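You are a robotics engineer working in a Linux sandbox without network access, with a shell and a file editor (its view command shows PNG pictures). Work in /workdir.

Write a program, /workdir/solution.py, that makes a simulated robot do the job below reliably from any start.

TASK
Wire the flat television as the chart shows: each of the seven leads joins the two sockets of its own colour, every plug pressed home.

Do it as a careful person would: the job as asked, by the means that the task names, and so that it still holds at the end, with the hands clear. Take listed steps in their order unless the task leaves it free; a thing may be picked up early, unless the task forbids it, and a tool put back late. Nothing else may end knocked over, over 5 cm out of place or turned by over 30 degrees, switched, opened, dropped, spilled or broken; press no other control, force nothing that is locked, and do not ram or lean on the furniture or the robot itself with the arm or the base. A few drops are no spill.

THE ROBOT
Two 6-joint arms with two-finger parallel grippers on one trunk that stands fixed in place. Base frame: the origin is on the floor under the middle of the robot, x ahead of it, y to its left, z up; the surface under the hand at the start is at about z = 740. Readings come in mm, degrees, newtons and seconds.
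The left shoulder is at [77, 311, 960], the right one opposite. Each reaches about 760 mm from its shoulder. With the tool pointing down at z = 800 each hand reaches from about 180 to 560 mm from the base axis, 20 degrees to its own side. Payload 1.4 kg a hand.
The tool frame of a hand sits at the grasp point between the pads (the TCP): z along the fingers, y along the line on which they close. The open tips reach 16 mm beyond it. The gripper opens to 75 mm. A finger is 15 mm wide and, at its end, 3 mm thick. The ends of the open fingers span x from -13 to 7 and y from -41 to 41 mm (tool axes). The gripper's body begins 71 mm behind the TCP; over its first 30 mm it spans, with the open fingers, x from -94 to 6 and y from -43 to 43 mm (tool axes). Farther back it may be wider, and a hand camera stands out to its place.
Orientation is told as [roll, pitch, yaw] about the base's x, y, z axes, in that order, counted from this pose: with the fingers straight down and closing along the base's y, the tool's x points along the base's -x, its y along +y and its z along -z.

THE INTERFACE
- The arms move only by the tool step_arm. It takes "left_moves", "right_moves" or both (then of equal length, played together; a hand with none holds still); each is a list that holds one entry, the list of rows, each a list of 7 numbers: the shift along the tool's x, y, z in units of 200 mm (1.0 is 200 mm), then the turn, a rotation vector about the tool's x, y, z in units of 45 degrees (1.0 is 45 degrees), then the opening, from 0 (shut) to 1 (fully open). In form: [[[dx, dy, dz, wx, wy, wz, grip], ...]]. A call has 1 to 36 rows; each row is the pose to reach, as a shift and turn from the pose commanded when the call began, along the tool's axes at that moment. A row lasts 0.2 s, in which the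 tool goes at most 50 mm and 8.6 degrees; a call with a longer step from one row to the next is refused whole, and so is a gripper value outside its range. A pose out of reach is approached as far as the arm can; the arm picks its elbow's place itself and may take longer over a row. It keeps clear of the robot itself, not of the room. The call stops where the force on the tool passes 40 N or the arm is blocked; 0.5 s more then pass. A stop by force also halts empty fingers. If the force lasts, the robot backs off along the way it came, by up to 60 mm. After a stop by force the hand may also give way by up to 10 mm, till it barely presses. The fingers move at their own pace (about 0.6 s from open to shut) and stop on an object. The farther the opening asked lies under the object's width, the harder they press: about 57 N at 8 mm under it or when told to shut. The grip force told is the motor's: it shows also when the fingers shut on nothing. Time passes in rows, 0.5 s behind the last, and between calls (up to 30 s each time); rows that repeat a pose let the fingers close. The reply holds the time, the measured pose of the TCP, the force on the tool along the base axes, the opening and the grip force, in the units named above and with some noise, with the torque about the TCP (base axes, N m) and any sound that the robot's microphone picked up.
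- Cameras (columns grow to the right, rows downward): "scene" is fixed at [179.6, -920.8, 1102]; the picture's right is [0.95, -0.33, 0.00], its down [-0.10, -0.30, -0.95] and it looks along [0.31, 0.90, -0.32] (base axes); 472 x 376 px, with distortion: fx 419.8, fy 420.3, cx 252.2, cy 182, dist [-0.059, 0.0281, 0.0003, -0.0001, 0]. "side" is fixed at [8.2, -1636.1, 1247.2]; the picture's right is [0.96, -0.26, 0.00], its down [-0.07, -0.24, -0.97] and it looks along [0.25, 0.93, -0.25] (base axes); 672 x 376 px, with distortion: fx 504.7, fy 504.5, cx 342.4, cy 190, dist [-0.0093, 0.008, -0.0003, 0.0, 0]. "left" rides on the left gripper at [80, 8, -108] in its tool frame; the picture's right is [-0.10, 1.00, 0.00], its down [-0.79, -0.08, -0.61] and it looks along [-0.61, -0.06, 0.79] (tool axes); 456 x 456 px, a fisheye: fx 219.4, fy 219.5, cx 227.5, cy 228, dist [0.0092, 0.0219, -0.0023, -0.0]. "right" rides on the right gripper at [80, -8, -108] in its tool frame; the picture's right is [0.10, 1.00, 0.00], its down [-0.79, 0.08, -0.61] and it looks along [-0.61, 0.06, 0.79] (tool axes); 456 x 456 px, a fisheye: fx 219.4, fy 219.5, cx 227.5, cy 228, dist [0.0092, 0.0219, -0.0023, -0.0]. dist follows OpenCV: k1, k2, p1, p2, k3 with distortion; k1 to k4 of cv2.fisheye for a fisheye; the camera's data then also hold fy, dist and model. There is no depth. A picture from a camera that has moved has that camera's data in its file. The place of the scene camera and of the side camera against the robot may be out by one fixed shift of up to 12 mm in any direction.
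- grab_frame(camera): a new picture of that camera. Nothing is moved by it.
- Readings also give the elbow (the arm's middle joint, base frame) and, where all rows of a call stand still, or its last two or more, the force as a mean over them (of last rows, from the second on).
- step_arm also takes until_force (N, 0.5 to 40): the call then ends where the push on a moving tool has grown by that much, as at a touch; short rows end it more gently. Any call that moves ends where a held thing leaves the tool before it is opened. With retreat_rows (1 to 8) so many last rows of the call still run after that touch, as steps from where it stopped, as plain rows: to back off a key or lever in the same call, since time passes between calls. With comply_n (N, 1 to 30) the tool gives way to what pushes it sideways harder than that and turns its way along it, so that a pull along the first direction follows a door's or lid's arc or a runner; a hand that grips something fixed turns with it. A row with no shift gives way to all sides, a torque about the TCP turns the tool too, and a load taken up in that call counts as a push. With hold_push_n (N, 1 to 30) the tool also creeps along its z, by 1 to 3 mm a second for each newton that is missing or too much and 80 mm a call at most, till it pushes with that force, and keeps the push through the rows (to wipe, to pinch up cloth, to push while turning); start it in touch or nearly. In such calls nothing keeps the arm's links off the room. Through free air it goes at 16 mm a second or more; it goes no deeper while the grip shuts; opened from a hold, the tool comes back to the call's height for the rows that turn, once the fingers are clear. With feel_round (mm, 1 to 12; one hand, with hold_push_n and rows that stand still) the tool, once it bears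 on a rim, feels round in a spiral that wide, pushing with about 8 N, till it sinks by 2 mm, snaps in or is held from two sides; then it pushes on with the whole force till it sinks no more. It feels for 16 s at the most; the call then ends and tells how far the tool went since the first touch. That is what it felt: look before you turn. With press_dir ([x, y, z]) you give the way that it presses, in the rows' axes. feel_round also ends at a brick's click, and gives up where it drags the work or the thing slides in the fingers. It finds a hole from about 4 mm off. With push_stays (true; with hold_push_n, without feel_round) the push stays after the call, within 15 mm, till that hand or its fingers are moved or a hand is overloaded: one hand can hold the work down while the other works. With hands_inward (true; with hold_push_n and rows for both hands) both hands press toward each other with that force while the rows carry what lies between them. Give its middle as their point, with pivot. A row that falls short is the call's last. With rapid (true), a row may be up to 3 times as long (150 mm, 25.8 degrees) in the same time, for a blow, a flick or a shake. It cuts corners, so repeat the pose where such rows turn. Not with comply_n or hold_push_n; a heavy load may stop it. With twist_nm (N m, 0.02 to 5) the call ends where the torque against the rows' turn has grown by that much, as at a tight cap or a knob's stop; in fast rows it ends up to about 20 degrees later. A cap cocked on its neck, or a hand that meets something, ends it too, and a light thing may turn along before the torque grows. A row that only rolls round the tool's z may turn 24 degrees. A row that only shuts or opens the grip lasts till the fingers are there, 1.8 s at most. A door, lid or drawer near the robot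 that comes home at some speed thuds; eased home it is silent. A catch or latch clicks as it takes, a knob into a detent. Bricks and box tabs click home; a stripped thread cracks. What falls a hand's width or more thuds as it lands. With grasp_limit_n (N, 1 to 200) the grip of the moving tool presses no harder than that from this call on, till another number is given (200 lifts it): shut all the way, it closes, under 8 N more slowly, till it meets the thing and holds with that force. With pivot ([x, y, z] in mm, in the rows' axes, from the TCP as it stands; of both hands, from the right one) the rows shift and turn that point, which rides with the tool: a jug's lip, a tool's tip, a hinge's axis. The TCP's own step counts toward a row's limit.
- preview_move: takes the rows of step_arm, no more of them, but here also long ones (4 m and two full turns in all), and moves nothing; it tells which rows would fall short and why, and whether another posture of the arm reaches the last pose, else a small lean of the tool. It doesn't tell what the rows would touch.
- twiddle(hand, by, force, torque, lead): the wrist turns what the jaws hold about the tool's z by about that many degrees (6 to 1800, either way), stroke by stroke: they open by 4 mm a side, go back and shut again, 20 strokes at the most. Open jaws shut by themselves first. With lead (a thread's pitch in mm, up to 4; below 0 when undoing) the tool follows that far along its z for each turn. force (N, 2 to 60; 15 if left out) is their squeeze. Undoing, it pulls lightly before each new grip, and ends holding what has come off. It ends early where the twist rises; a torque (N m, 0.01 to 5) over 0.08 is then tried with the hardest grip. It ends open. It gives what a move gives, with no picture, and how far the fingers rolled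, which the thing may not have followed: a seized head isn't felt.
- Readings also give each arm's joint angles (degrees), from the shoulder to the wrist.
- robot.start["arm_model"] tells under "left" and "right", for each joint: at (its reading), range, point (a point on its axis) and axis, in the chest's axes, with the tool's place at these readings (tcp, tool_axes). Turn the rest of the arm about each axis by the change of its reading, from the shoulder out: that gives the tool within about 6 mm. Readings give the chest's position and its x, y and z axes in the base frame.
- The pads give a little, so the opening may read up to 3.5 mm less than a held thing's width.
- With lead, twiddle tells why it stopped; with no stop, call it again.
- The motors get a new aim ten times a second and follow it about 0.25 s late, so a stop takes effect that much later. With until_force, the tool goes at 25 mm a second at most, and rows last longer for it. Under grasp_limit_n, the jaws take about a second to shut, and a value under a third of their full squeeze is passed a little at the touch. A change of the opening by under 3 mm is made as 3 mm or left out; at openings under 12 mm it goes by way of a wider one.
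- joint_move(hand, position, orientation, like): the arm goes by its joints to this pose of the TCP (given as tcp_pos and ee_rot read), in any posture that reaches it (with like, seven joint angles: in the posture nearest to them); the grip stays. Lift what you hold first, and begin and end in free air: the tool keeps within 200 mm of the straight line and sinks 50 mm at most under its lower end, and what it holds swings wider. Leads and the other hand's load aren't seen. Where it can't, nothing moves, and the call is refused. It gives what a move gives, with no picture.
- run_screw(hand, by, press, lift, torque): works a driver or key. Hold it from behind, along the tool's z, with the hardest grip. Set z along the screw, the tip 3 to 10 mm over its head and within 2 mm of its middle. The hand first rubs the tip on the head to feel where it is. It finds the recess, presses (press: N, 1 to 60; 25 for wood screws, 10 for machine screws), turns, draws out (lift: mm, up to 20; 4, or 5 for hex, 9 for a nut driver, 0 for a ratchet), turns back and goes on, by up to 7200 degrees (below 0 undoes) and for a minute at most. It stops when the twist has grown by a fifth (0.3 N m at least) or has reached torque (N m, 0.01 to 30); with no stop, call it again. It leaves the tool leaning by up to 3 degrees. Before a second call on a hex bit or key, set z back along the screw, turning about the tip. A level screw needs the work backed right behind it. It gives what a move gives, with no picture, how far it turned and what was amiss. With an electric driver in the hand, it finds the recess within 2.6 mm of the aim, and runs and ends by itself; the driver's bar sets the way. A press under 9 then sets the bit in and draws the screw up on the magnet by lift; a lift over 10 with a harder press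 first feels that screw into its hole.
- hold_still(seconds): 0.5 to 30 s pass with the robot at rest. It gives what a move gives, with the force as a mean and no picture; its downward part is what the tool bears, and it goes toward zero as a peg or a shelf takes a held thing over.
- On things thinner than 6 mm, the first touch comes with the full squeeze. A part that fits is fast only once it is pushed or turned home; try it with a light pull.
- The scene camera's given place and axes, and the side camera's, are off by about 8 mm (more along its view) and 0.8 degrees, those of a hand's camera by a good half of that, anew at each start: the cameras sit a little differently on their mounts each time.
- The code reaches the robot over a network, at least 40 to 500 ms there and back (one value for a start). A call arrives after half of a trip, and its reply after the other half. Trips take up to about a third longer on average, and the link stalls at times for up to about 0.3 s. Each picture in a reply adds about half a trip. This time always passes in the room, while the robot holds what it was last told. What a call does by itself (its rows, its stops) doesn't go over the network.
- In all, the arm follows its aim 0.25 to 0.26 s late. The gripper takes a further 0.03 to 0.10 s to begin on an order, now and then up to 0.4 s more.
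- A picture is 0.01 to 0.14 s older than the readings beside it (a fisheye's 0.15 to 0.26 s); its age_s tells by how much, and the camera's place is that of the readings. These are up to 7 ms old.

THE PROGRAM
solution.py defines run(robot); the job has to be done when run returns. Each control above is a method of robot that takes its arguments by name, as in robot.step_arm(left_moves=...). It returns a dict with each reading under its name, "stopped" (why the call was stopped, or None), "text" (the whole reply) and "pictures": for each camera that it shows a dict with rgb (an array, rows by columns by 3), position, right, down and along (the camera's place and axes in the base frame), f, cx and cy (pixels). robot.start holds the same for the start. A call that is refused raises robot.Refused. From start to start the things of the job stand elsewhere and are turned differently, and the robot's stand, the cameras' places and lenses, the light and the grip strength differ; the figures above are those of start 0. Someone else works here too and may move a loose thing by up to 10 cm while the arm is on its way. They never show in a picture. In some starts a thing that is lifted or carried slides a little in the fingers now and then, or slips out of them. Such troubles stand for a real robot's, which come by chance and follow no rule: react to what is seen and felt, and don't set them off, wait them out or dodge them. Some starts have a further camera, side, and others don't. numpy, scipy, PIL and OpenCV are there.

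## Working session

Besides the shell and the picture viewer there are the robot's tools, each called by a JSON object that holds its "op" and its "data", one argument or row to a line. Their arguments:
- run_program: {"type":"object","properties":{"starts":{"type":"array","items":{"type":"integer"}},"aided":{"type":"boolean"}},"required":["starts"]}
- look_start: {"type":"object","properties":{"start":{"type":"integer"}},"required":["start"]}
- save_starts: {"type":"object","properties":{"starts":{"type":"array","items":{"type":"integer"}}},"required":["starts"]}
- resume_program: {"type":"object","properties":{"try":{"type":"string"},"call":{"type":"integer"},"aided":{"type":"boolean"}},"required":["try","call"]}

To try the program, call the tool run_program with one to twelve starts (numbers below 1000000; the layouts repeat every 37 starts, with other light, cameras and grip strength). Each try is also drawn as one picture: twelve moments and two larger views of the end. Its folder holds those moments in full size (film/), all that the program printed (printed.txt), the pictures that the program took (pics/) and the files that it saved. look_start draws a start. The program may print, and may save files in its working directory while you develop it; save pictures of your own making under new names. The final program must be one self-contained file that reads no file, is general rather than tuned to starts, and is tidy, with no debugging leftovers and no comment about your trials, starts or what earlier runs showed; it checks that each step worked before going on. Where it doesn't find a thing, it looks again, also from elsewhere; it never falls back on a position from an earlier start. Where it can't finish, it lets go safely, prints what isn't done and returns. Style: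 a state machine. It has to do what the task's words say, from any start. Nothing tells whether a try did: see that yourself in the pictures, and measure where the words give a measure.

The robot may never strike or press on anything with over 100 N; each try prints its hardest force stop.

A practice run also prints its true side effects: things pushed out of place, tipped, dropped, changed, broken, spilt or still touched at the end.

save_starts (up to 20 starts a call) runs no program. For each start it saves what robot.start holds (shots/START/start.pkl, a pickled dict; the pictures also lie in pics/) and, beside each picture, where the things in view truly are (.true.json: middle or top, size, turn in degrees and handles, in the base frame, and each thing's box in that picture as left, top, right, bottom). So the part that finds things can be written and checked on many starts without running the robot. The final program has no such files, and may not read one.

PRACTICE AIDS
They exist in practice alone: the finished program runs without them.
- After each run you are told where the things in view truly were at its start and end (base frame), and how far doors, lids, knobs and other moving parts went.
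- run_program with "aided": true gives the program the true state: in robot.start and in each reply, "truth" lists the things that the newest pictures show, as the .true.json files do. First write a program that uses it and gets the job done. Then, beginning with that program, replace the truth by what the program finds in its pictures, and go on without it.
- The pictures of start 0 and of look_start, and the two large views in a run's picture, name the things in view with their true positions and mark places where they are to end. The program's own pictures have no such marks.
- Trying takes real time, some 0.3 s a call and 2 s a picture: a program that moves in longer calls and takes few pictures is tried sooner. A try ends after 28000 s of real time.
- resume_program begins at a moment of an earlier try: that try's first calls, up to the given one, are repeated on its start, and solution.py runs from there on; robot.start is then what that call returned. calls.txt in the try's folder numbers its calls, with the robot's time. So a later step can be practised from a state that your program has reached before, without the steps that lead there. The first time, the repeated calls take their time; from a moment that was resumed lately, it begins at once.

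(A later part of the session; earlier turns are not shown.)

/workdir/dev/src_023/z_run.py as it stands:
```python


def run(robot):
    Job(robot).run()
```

View /workdir/v/a.png

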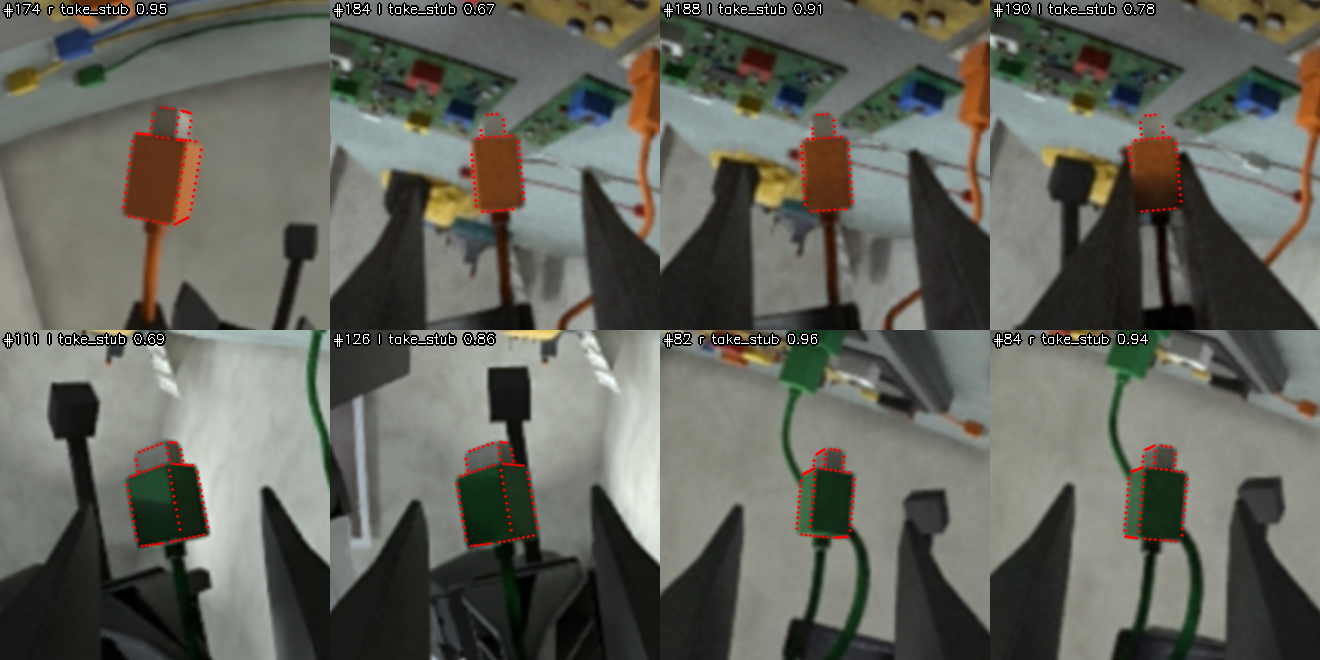

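```bash
cd /workdir && wc -l src/*.py && cat src/a_base.py && cat lg.sh && cat build.sh
```

```text
  136 src/a_base.py
  531 src/b_see.py
  267 src/c_plan.py
  139 src/d_move.py
  171 src/e_cell.py
  537 src/f_job.py
    4 src/z_run.py
 1785 total
"""Wire the flat television: seven leads, each between the two sockets of its colour.

One hand (the helper) lifts a lead by its cable.  The other (the inserter) takes the
hanging plug and seats it, then takes the second plug from the helper and seats that.
Lengths are in mm, angles in degrees, forces in N; poses are 4x4 matrices.
"""
from collections import Counter
from functools import cached_property

import cv2
import numpy as np
from scipy import ndimage
from scipy.optimize import least_squares
from scipy.spatial.transform import Rotation

HANDS = ("left", "right")
OTHER = {"left": "right", "right": "left"}
SIDE = {"left": 1, "right": -1}
X, Y, Z = np.eye(3)
TABLE_Z = 740.0


# ---------------------------------------------------------------- geometry

def norm(v):
    return np.linalg.norm(v, axis=-1)


def unit(v):
    return v / np.maximum(norm(v), 1e-9)[..., None]


def frame(rot=np.eye(3), at=(0, 0, 0)):
    rot, at = np.asarray(rot, float), np.asarray(at, float)
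    pose = np.zeros(np.broadcast_shapes(rot.shape[:-2], at.shape[:-1]) + (4, 4))
    pose[..., :3, :3], pose[..., :3, 3], pose[..., 3, 3] = rot, at, 1
    return pose


def shift(*by):
    return frame(at=by[0] if len(by) == 1 else np.stack(np.broadcast_arrays(*by), -1))


def turn(axis, angle=1.0):
    """A turn about the axis by angle times the axis's length."""
    vec = np.asarray(axis, float) * np.asarray(angle, float)[..., None]
    rot = Rotation.from_rotvec(vec.reshape(-1, 3), degrees=True).as_matrix()
    return frame(rot.reshape(vec.shape[:-1] + (3, 3)))


def inv(pose):
    rot = np.swapaxes(pose[..., :3, :3], -1, -2)
    return frame(rot, -(rot @ pose[..., :3, 3:])[..., 0])


def place(pose):
    return pose[..., :3, 3]


def put(pose, points):
    """Points (n, 3) carried by one pose or by a stack of poses."""
    return np.asarray(points, float) @ np.swapaxes(pose[..., :3, :3], -1, -2) + pose[..., None, :3, 3]


def twist(x):
    """The pose of a six-vector: a shift, then a rotation vector."""
    x = np.asarray(x, float)
    return shift(x[..., :3]) @ turn(x[..., 3:])


def untwist(pose):
    return np.r_[place(pose), Rotation.from_matrix(pose[:3, :3]).as_rotvec(degrees=True)]


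def heading(vector):
    return np.degrees(np.arctan2(vector[..., 1], vector[..., 0]))


DOWN = turn(Y, 180)


def attitude(yaw, pitch, roll=0.0):
    """The tool turned from fingers-down; a positive pitch lowers its camera."""
    return turn(Z, yaw) @ turn(Y, -np.asarray(pitch)) @ DOWN @ turn(Z, roll)


# ---------------------------------------------------------------- the arms

JOINT_LOW = np.array([-148.0, -88, 16, -88, 2, -118])
JOINT_HIGH = np.array([173.0, 118, 175, 88, 178, 118])
UPPER_ARM, FOREARM, ELBOW_OFFSET = 264.0, 252.24, 13.76


def joint_frames(hand, q):
    """Each joint's frame and axis, and the tool's pose, at these joint angles."""
    s = -SIDE[hand]
    q = np.asarray(q, float) - [0, 0, 90, 0, 90, 0]
    links = (((60, -300 * s, 960), s * Z), ((20, 0, 0), Y), ((0, 0, 264), Y),
             ((245, 0, 60), Y), ((74, 0, 0), -s * Z), ((0, 0, 0), s * X))
    pose, joints = np.eye(4), []
    for i, (offset, axis) in enumerate(links):
        pose = pose @ shift(offset) @ turn(axis, q[..., i])
        joints.append((place(pose), pose[..., :3, :3] @ axis))
    return joints, pose @ shift(166.3, 0, -44) @ turn(Y, 90)


def forward(hand, q):
    return joint_frames(hand, q)[1]


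def inverse(hand, pose):
    """Joint angles for tool poses, and their margin to the nearest limit (below 0: out of reach)."""
    s = -SIDE[hand]
    wrist = put(pose, [[-44, 0, -166.3]])[..., 0, :] - [60, -300 * s, 960]
    azimuth = heading(wrist)
    local = turn(Z, -azimuth) @ pose
    swing = np.degrees(np.arcsin(np.clip(local[..., 1, 2], -1, 1)))
    dip = np.arctan2(-local[..., 2, 2], local[..., 0, 2])
    out = norm(wrist[..., :2]) - 20 - 74 * np.cos(dip)
    up = wrist[..., 2] + 74 * np.sin(dip)
    k = (out ** 2 + up ** 2 - UPPER_ARM ** 2 - FOREARM ** 2) / (2 * UPPER_ARM * FOREARM)
    bend = np.arccos(np.clip(k, -1, 1))
    shoulder = np.degrees(np.arctan2(out, up) - np.arctan2(FOREARM * np.sin(bend), UPPER_ARM + FOREARM * np.cos(bend)))
    elbow = np.degrees(bend) + ELBOW_OFFSET
    rest = turn(Z, -swing) @ turn(Y, -np.degrees(dip)) @ local
    roll = np.degrees(np.arctan2(rest[..., 2, 1], rest[..., 1, 1]))
    q = np.stack([s * azimuth, shoulder, elbow, np.degrees(dip) - shoulder - elbow + 90, 90 - s * swing, s * roll], -1)
    margin = np.minimum(q - JOINT_LOW, JOINT_HIGH - q).min(-1)
    return q, margin - 100 * np.maximum(np.abs(k) - 1, 0)


def jacobian(hand, q, point):
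    """Speed of a point on the tool (m) and the tool's turn, for each radian of each joint."""
    return np.array([np.r_[np.cross(axis, point - at) / 1000, axis] for at, axis in joint_frames(hand, q)[0]]).T


#!/bin/bash
# lg.sh run_start from to
f=runs/${1/_/_start}/log.txt
awk -v a=${2:-33} -v b=${3:-99999} '{n=substr($2,2)+0; if (n>=a && n<=b) {$1=""; print}}' $f | grep -v "TEXT [a-z_]* ..stops so far: [0-9]*\(, the hardest at [0-9]* N\)\?.\]$" | sed -E 's/ +/ /g; s/\[ /[/g; s/ \]/]/g; s/ in tool//; s/; the commanded pose is now the measured one//; s/.stops so far[^']*., //' | cut -c1-${W:-170}
#!/bin/bash
cd /workdir; cat src/[a-w]_*.py > dev/lib.py
if [ -z "$1" ]; then cat dev/lib.py src/z_run.py > solution.py; else cat dev/lib.py dev/hook.py $1 > solution.py; fi
python -m py_compile solution.py; python -m pyflakes solution.py 2>/dev/null | head
```

```bash
cd /workdir && cat src/d_move.py && cat src/c_plan.py
```

```text
# ---------------------------------------------------------------- moving

FRICTION = np.array([0.4, 1.1, 0.8, 0.8, 0.8, 0.6])
PLAY = np.array([0.6, 0.8, 0.8, 1.5, 1.3, 2.0])
SAG = np.array([0, -0.5, -0.3, 0.2, 0, 0])
FULL_OPEN = 75.0
PARK = {hand: shift(300, 430 * SIDE[hand], 1020) @ DOWN for hand in HANDS}


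class Setback(Exception):
    """A step did not work out; the state machine looks again and decides anew."""


def read_pose(reading, hand):
    rot = Rotation.from_euler("xyz", reading[hand + "_ee_rot"], degrees=True).as_matrix()
    return frame(rot, reading[hand + "_tcp_pos"]) @ DOWN


def picture_pose(picture):
    u, _, v = np.linalg.svd(np.array([picture["right"], picture["down"], picture["along"]], float).T)
    return frame(u @ v, picture["position"])


def table_colour(view):
    """The colour that a neutral grey as bright as the table has in this picture."""
    pixels = view.rgb[view.free[..., 0] > 0]
    red, blue = (pixels[:, i] / (pixels[:, 1] + 1) for i in (0, 2))
    pixels = pixels[(red > 0.8) & (red < 1.15) & (blue > 0.78) & (blue < 1.12)]
    return np.median(pixels[pixels[:, 1] >= np.percentile(pixels[:, 1], 60)], 0) / TABLE_TINT


class Arms:
    """Both arms, commanded in joint angles, and their cameras."""

    def __init__(self, robot):
        self.robot, self.reading, self.latched = robot, robot.start, False
        self.offset = {hand: np.zeros(6) for hand in HANDS}
        self.aim = {hand: self.joints(hand) for hand in HANDS}
        self.opening = {hand: FULL_OPEN for hand in HANDS}
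        self.sag = {hand: SAG.copy() for hand in HANDS}
        self.mount = {hand: inv(read_pose(robot.start, hand)) @ picture_pose(robot.start["pictures"][hand])
                      for hand in HANDS}
        self.balance = {hand: np.ones(3) for hand in HANDS}

    def joints(self, hand):
        return inverse(hand, read_pose(self.reading, hand))[0] + self.offset[hand]

    def tool(self, hand):
        return forward(hand, self.joints(hand))

    def gap(self, hand):
        return self.reading[hand + "_finger_gap"]

    def correct(self, offsets):
        """From now on, count each arm's joint angles with these offsets to its readings."""
        for hand in HANDS:
            self.aim[hand] = self.aim[hand] + offsets[hand] - self.offset[hand]
        self.offset = offsets

    def look(self, hand):
        self.picture = self.robot.grab_frame(camera=hand)["pictures"][hand]
        return View(self.picture, self.tool(hand), self.mount[hand], self.gap(hand), self.balance[hand])

    def calibrate(self, hand):
        """Find a camera's colour cast and its place on the hand; it has to look at the table."""
        self.balance[hand] = np.ones(3)
        self.balance[hand] = table_colour(self.look(hand))
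        view = View(self.picture, self.tool(hand), self.mount[hand], self.gap(hand), self.balance[hand])
        mount, found = calibrate_mount(view, self.mount[hand])
        if found > 0.6:
            self.mount[hand] = mount
        return found > 0.6

    def home(self, hand):
        """Go to the parking pose by an absolute command, which later steps count from."""
        self.reading = self.robot.joint_move(hand=hand, position=place(PARK[hand]).tolist(), orientation=[0, 0, 0])
        self.aim[hand] = inverse(hand, PARK[hand])[0] + self.offset[hand]

    def play(self, rows):
        """Send rows of joint aims, equally many for each hand named."""
        for first in range(0, len(next(iter(rows.values()))), 36):
            moves, last = {}, {}
            for hand, aims in rows.items():
                aims = np.clip(aims[first:first + 36] - self.offset[hand], JOINT_LOW + 0.5, JOINT_HIGH - 0.5)
                steps = inv(forward(hand, self.aim[hand] - self.offset[hand])) @ forward(hand, aims)
                moves[hand + "_moves"] = [[[*map(float, untwist(step) / ([200] * 3 + [45] * 3)),
                                            self.opening[hand] / FULL_OPEN] for step in steps]]
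                last[hand] = aims[-1] + self.offset[hand]
            self.reading = self.robot.step_arm(**moves)
            text, stopped = self.reading["text"], self.reading["stopped"]
            heard = "".join(line for line in text.split("\n") if "heard" in line)
            if "snap" in heard or "pop" in heard:
                self.latched = heard.rfind("snap") > heard.rfind("pop")
            for hand in rows:
                self.aim[hand] = self.joints(hand) if stopped or f"{hand} hand out of reach" in text else last[hand]
            if stopped:
                raise Setback(f"a move was stopped ({stopped})")

    def sweep(self, stations, step=36.0, hold=1):
        """Pass through joint angles, in step for the hands named, in rows that the robot accepts."""
        rows = {hand: [self.aim[hand]] for hand in stations}
        for goals in zip(*stations.values()):
            goals, count = {hand: goal + self.sag[hand] for hand, goal in zip(stations, goals)}, 1
            for hand, goal in goals.items():
                poses = forward(hand, np.linspace(rows[hand][-1], goal, 5))
                hops = np.array([untwist(hop) for hop in inv(poses[:-1]) @ poses[1:]])
                count = max(count, np.ceil(4 * max(norm(hops[:, :3]).max() / step, norm(hops[:, 3:]).max() / 7.6)))
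            for hand, goal in goals.items():
                rows[hand] += list(np.linspace(rows[hand][-1], goal, int(count) + 1)[1:])
        self.play({hand: aims[1:] + aims[-1:] * hold for hand, aims in rows.items()})

    def glide(self, hand, *poses, step=25.0):
        self.sweep({hand: list(inverse(hand, np.array(poses))[0])}, step)

    def run_up(self, hand, pose, start):
        """The joint steps from a pose back to a start, each long enough to take up the joint's play."""
        away = inverse(hand, start)[0] - inverse(hand, pose)[0]
        return np.where(away < 0, -1, 1) * np.maximum(np.abs(away), PLAY)

    def close_in(self, hand, pose, away):
        """Reach a pose closely: back off, then creep up, so that friction acts the same way each time."""
        goal, drag = inverse(hand, pose)[0], -np.sign(away) * FRICTION
        creep = [goal + drag + away * share for share in (0.85, 0.6, 0.38, 0.2, 0.08, 0)]
        self.sweep({hand: [goal + away - drag] * 2 + creep}, 20, hold=2)
        self.sag[hand] = np.clip(self.sag[hand] + 0.6 * (goal - self.joints(hand)), SAG - 2.5 * PLAY, SAG + 2.5 * PLAY)

    def push(self, hand, *stages):
        """Lead the soft joints beyond poses, so that the hand presses; a stage is (pose, point, force, rows)."""
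        aims = [self.aim[hand] - self.sag[hand]]
        for pose, point, force, rows in stages:
            q = inverse(hand, pose)[0]
            aims += list(np.linspace(aims[-1], q + pressing(hand, q, point, force), rows + 1)[1:])
        self.sweep({hand: aims[1:]}, hold=2)

    def grip(self, hand, opening):
        self.opening[hand] = opening
        self.play({hand: [self.aim[hand]]})


# ---------------------------------------------------------------- planning

# Balls (x, y, z, radius) that stand for a hand; a finger's y counts from its pad.
FINGER_BALLS = np.array([(3, 2, 12, 4), (-4, 2, 11, 4), (2, 3, 0, 5), (-14, 3, -1, 5), (0, 6, -17, 7), (-28, 6, -18, 7),
                         (-4, 10, -38, 11), (-46, 9, -40, 10), (-7, 14, -60, 15), (-45, 14, -60, 15), (-78, 12, -62, 14)])
BODY_BALLS = np.array([*((x, y, -86, 19) for x in (-77, -44, -11) for y in (-26, 26)), (-44, 0, -122, 34),
                       (10, 0, -128, 9), (35, 0, -128, 9), (60, 0, -128, 9), (90, 0, -125, 21)])
RADII = np.r_[FINGER_BALLS[:, 3].repeat(2), BODY_BALLS[:, 3], 40, 38, 45, 42, 42, 45, 50, 45]
TIPS, FINGERS = 8, 2 * len(FINGER_BALLS)
CAMERA, GRIPPER_BODY = np.array([80.0, 0, -108]), ((-94, -43, -140), (6, 43, -71))


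def lack(value, wanted):
    """0 where a value is as large as wanted, 1 where it is zero, and more below that."""
    return np.square(np.maximum(wanted - value, 0) / wanted)


def optimise(cost, centre, spread, count=400):
    """The cheapest vector that random search finds round a centre, and its cost; cost takes a stack of them."""
    x = np.vstack([centre, centre + RANDOM.normal(size=(2 * count, len(centre))) * spread])
    for width in (0.5, 0.3, 0.17, 0.09, 0.04, 0.0):
        costs = cost(x)
        elite = x[np.argsort(costs)[:max(2, int(40 * width))]]
        noise = RANDOM.normal(size=(count // 2, len(centre))) * RANDOM.uniform(0.2, 1.3, (count // 2, 1))
        x = np.vstack([elite, elite[RANDOM.integers(len(elite), size=count // 2)] + noise * width * spread])
    return elite[0], float(costs.min())


class Posture:
    """An arm at a stack of joint angles, as balls."""

    def __init__(self, hand, q, gap, margin=None):
        joints, self.tool = joint_frames(hand, q)
        self.hand, self.q = hand, q
        self.margin = np.minimum(q - JOINT_LOW, JOINT_HIGH - q).min(-1) if margin is None else margin
        fingers = (FINGER_BALLS[:, None, :3] + [0, gap / 2, 0]) * [[1, 1, 1], [1, -1, 1]]
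        (shoulder, _), (elbow, _), (knuckle, _), (wrist, axis) = joints[1:5]
        links = [wrist, wrist + 74 * SIDE[hand] * axis, *(knuckle + t * (elbow - knuckle) for t in np.linspace(0, 1, 5)),
                 (shoulder + elbow) / 2]
        self.balls = np.concatenate([put(self.tool, np.vstack([*fingers, BODY_BALLS[:, :3]])), np.stack(links, -2)], -2)

    @classmethod
    def at(cls, hand, pose, gap):
        q, margin = inverse(hand, pose)
        return cls(hand, q, gap, margin)

    def distance(self, points, radii, skip=0):
        """The least distance to other balls, leaving out the first of its own."""
        own = self.balls[..., skip:, :]
        squares = (np.square(own).sum(-1)[..., None] + np.square(points).sum(-1)[..., None, :]
                   - 2 * own @ np.swapaxes(points, -1, -2))
        return (np.sqrt(np.maximum(squares, 0)) - RADII[skip:, None] - radii).min((-1, -2))

    def crowding(self, other, meeting=False):
        """The cost of being near the other arm; where the hands meet, their fingers may come close."""
        if not meeting:
            return 3 * lack(self.distance(other.balls, RADII), 30)
        return 3 * lack(np.minimum(self.distance(other.balls, RADII, FINGERS), other.distance(self.balls, RADII, FINGERS)), 25)


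def cable_curve(start, out, end, back, count=9):
    """Points on a slack cable that leaves its two ends in these directions; a shorter one bends it sooner."""
    start, out, end, back = np.broadcast_arrays(start, out, end, back)
    handle = 25 + 0.3 * norm(end - start)[..., None]
    t = np.linspace(0, 1, count)[:, None]
    weights = np.hstack([(1 - t) ** 3, 3 * t * (1 - t) ** 2, 3 * t ** 2 * (1 - t), t ** 3])
    return weights @ np.stack([start, start + handle * out, end + handle * back, end], -2)


def box_distance(points, low, high):
    outside = np.maximum(np.subtract(low, points), points - high)
    return norm(np.maximum(outside, 0)) + np.minimum(outside.max(-1), 0)


class Room:
    """What stands about: the table, the robot's stand, the television with its seated plugs, and the chart."""

    def __init__(self):
        self.tv, self.seated = tv_guess(420, 50, 0), set()

    def socket(self, colour, index):
        return self.tv @ shift(*SOCKETS[colour][index], 0)

    def local(self, points):
        return (points - place(self.tv)) @ self.tv[:3, :3]

    def off_tv(self, points):
        """How far points lie beside the television, seen from above."""
        return box_distance(self.local(points)[..., :2], (-118, -206), (138, 206))

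    def on_table(self, points):
        """Whether points lie beside the television and the chart."""
        x, y, _ = np.moveaxis(self.local(points), -1, 0)
        return (self.off_tv(points) > 4) & ((x < 165) | (np.abs(y) > 300)) & (points[..., 0] < 800)

    def ground(self, points):
        """Points set down on the table or the television, as a cable drapes over the two."""
        return flat_ground(points) + (SOCKET_TOP - 13 - TABLE_Z) * ramp(self.off_tv(points), 45, 5)[..., None] * Z

    def clearance(self, points, table=True):
        local = self.local(points)
        chart = np.maximum(0.94 * (185 + 0.35 * local[..., 2] - local[..., 0]), np.abs(local[..., 1]) - 290)
        return np.minimum.reduce([points[..., 2] - TABLE_Z * table, box_distance(local, (-118, -206, -99), (138, 206, -3)), chart,
                                  box_distance(points, (-200, -435, 0), (168, 435, 846)),
                                  norm(points[..., :2] - [-20, 0]) - 60])

    def plugs(self, sockets):
        return put(self.tv, [(*SOCKETS[colour][index], z) for colour, index in sockets for z in (10, 24)])

    def arch(self, colour):
        """Points on the cable of a lead that is wired."""
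        a, b = put(self.tv, [(*xy, 20) for xy in SOCKETS[colour]])
        return cable_curve(a, 1.4 * Z, b, 1.4 * Z)[1:-1]

    def tangle(self, posture, sockets, skip=0):
        """The cost of being near the plugs in these sockets and near the cables between them."""
        cost = 3 * lack(posture.distance(self.plugs(sockets), 10, skip), 12) if sockets else 0
        arches = [self.arch(colour) for colour, index in sockets if index == 0 and (colour, 1) in sockets]
        return cost + (0.15 * np.minimum(lack(posture.distance(np.vstack(arches), 3), 25), 3) if arches else 0)

    def strain(self, posture, room=30, skip=0):
        """The cost of a posture: near a joint's limit, near straight, or nearer than room to anything."""
        clearance = (self.clearance(posture.balls) - RADII)[..., skip:].min(-1)
        base = posture.distance(np.array([[60, -300 * SIDE[posture.hand], z] for z in (890, 960)]), 60)
        return (3 * lack(posture.margin, 9) + 0.5 * lack(posture.q[..., 2] - JOINT_LOW[2], 35)
                + 3 * lack(clearance, room) + 3 * lack(base, 30) + self.tangle(posture, self.seated, skip))


# ---------------------------------------------------------------- how plugs are held and seated

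GRASP_POINT, CABLE_POINT, STUB = np.array([2.0, 0, 14.5]), np.array([0.0, 0, 11.0]), 45.0
FLAT_TILT, STEEP_TILT = 52.0, 39.0
LEAN, SIDE_LEAN = 14.0, 12.0
BEND, TAKE_GAP = 25.0, 48.0
JOINT_STIFFNESS = np.array([80.0, 80, 80, 10, 10, 10])


def roll_between(a, b):
    """How far plug b is turned about its axis against plug a; half a turn makes no difference."""
    return (heading((inv(a) @ b)[..., :3, 0]) + 90) % 180 - 90


class Hold:
    """How a hand holds a lead: the near plug's pose in the tool's frame, and how far behind it the grip is."""

    def __init__(self, plug, stub=0.0):
        self.plug, self.seen, self.stub = plug, plug, stub
        self.tilt = np.degrees(np.arctan2(plug[0, 2], plug[2, 2]))
        self.roll = roll_between(turn(Y, self.tilt), plug)
        self.wide = abs(self.roll) < 45

    @classmethod
    def on_plug(cls, wide, tilt):
        return cls(shift(GRASP_POINT) @ turn(Y, tilt) @ turn(Z, 0 if wide else 90))

    @classmethod
    def on_cable(cls, roll, tilt=90.0, stub=STUB):
        return cls(shift(CABLE_POINT) @ turn(Y, tilt) @ turn(Z, roll) @ shift(0, 0, stub), stub)

    def outlet(self, tool):
        """Where the free cable leaves the hand, and in which direction."""
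        plug = tool @ self.plug
        return place(plug) - max(self.stub, PLUG_BACK) * plug[..., :3, 2], -plug[..., :3, 2]

    def askew(self, wanted):
        """How far the plug is turned about its axis against the way that it is wanted."""
        return (wanted.roll - self.roll + 90) % 180 - 90

    def awkwardness(self, wanted):
        """The cost of taking the plug next to this grip on the cable in the way that it is wanted."""
        hidden = self.tilt < 0 or not 33 < self.stub < 68
        return 2.0 * hidden + np.square(max(abs(self.askew(wanted)) - 35, 0) / 35)

    def free_length(self, colour):
        return LEAD_LENGTH[colour] - 7 - PLUG_BACK - max(self.stub, PLUG_BACK)

    def hanging(self, tool, colour):
        """The far plug's pose when it hangs free."""
        start, way = self.outlet(tool)
        angle = np.arccos(np.clip(-way[..., 2:], -1, 1))
        drop = self.free_length(colour) + PLUG_BACK - 2 * BEND * (1 - np.cos(angle / 2))
        at = start + unit(way * [1, 1, 0]) * 2 * BEND * np.sin(angle / 2) - drop * Z
        rot = turn(unit(np.cross(way, -Z)), np.degrees(angle[..., 0])) @ tool @ self.plug @ turn(X, 180)
        return frame(rot[..., :3, :3], at)


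def pressing(hand, q, point, force):
    """How far the joints' aims have to lead for a force at a point."""
    return np.degrees(jacobian(hand, q, point)[:3].T @ force / JOINT_STIFFNESS)


class Berth:
    """One way for a hand to seat a plug: the socket, the hand's heading on the television, and its tilt."""

    def __init__(self, hand, colour, index, yaw, tilt):
        self.hand, self.colour, self.index, self.yaw = hand, colour, index, yaw
        self.key, self.hold = (colour, index), Hold.on_plug(yaw == 0, tilt)
        self.steep = tilt < FLAT_TILT
        self.name = hand, self.key, yaw, self.steep

    def mouth(self, tv):
        """The middle of the socket's mouth, with x along the hand's heading."""
        return tv @ shift(*SOCKETS[self.colour][self.index], 0) @ turn(Z, self.yaw)

    def plug(self, tv, tip, lean=0.0, side=0.0):
        """The plug's pose with its tip here, leaning away from the hand and to the left."""
        return (self.mouth(tv) @ shift(tip) @ turn(Y, lean) @ turn(X, -side) @ DOWN
                @ turn(Z, 0 if self.hold.wide else 90) @ shift(0, 0, -PLUG_TIP))

    def seated(self, tv):
        return self.plug(tv, (SEAT_HEIGHT - PLUG_TIP) * Z)

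    def postures(self, tv):
        """The arm with the plug home, at the socket's mouth, and above it."""
        plugs = [self.seated(tv), self.plug(tv, 3 * Z, LEAN), self.plug(tv, 40 * Z, LEAN)]
        return Posture.at(self.hand, np.array(plugs) @ inv(self.hold.plug), 22)

    def cost(self, room):
        postures = self.postures(room.tv)
        q = postures.q[0] + pressing(self.hand, postures.q[0], place(self.mouth(room.tv)), -30 * Z)
        return (room.strain(postures, 3, FINGERS).max() + lack(Posture(self.hand, q, 22).margin, 4)
                + 0.1 * self.hold.wide + 0.3 * self.steep)


def wirings(room, colour):
    """The ways to wire a lead from the cheapest on, each (cost, first berth, second berth)."""
    ways = []
    for hand in HANDS:
        berths = [Berth(hand, colour, index, yaw, tilt)
                  for index in (0, 1) for yaw in (-90, 0, 90) for tilt in (FLAT_TILT, STEEP_TILT)]
        costs = {berth: berth.cost(room) for berth in berths}
        for second in (berth for berth in berths if berth.key not in room.seated):
            other = colour, 1 - second.index
            ahead = unit(place(inv(second.mouth(room.tv)) @ room.socket(*other)))[0]
            cost = costs[second] + room.tangle(second.postures(room.tv), {other}).max() + 0.4 * max(0.2 - ahead, 0)
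            ways += [(cost + costs[first] + 0.3 * first.steep, first, second) for first in berths if first.key == other]
    return sorted(ways, key=lambda way: way[0])


def hand_overs(picker, first, second):
    """How often a lead is likely to change hands between being picked up and its first plug being seated."""
    return 1 if first.hand == picker else 2 * (first if first.steep else second).hold.wide


def plan_order(room, nearer):
    """The leads' order, so that the hands stay clear of what is wired; nearer tells each lead's side."""
    options = {}
    for colour, hand in nearer.items():
        options[colour] = []
        for cost, first, second in wirings(room, colour)[:16]:
            postures = [berth.postures(room.tv) for berth in (first, second)]
            clash = {other: sum(room.tangle(posture, {(other, 0), (other, 1)}).max() for posture in postures)
                     for other in nearer if other != colour}
            options[colour].append((cost + 0.3 * hand_overs(hand, first, second), clash))
    plans = {frozenset(): (0.0, [])}
    for _ in nearer:
        longer = {}
        for done, (total, steps) in plans.items():
            for colour in (colour for colour in nearer if colour not in done):
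                for cost, clash in options[colour]:
                    cost += total + sum(clash[other] for other in done)
                    if cost < longer.get(done | {colour}, (np.inf,))[0]:
                        longer[done | {colour}] = cost, steps + [colour]
        plans = longer
    return plans[frozenset(nearer)][1]
```

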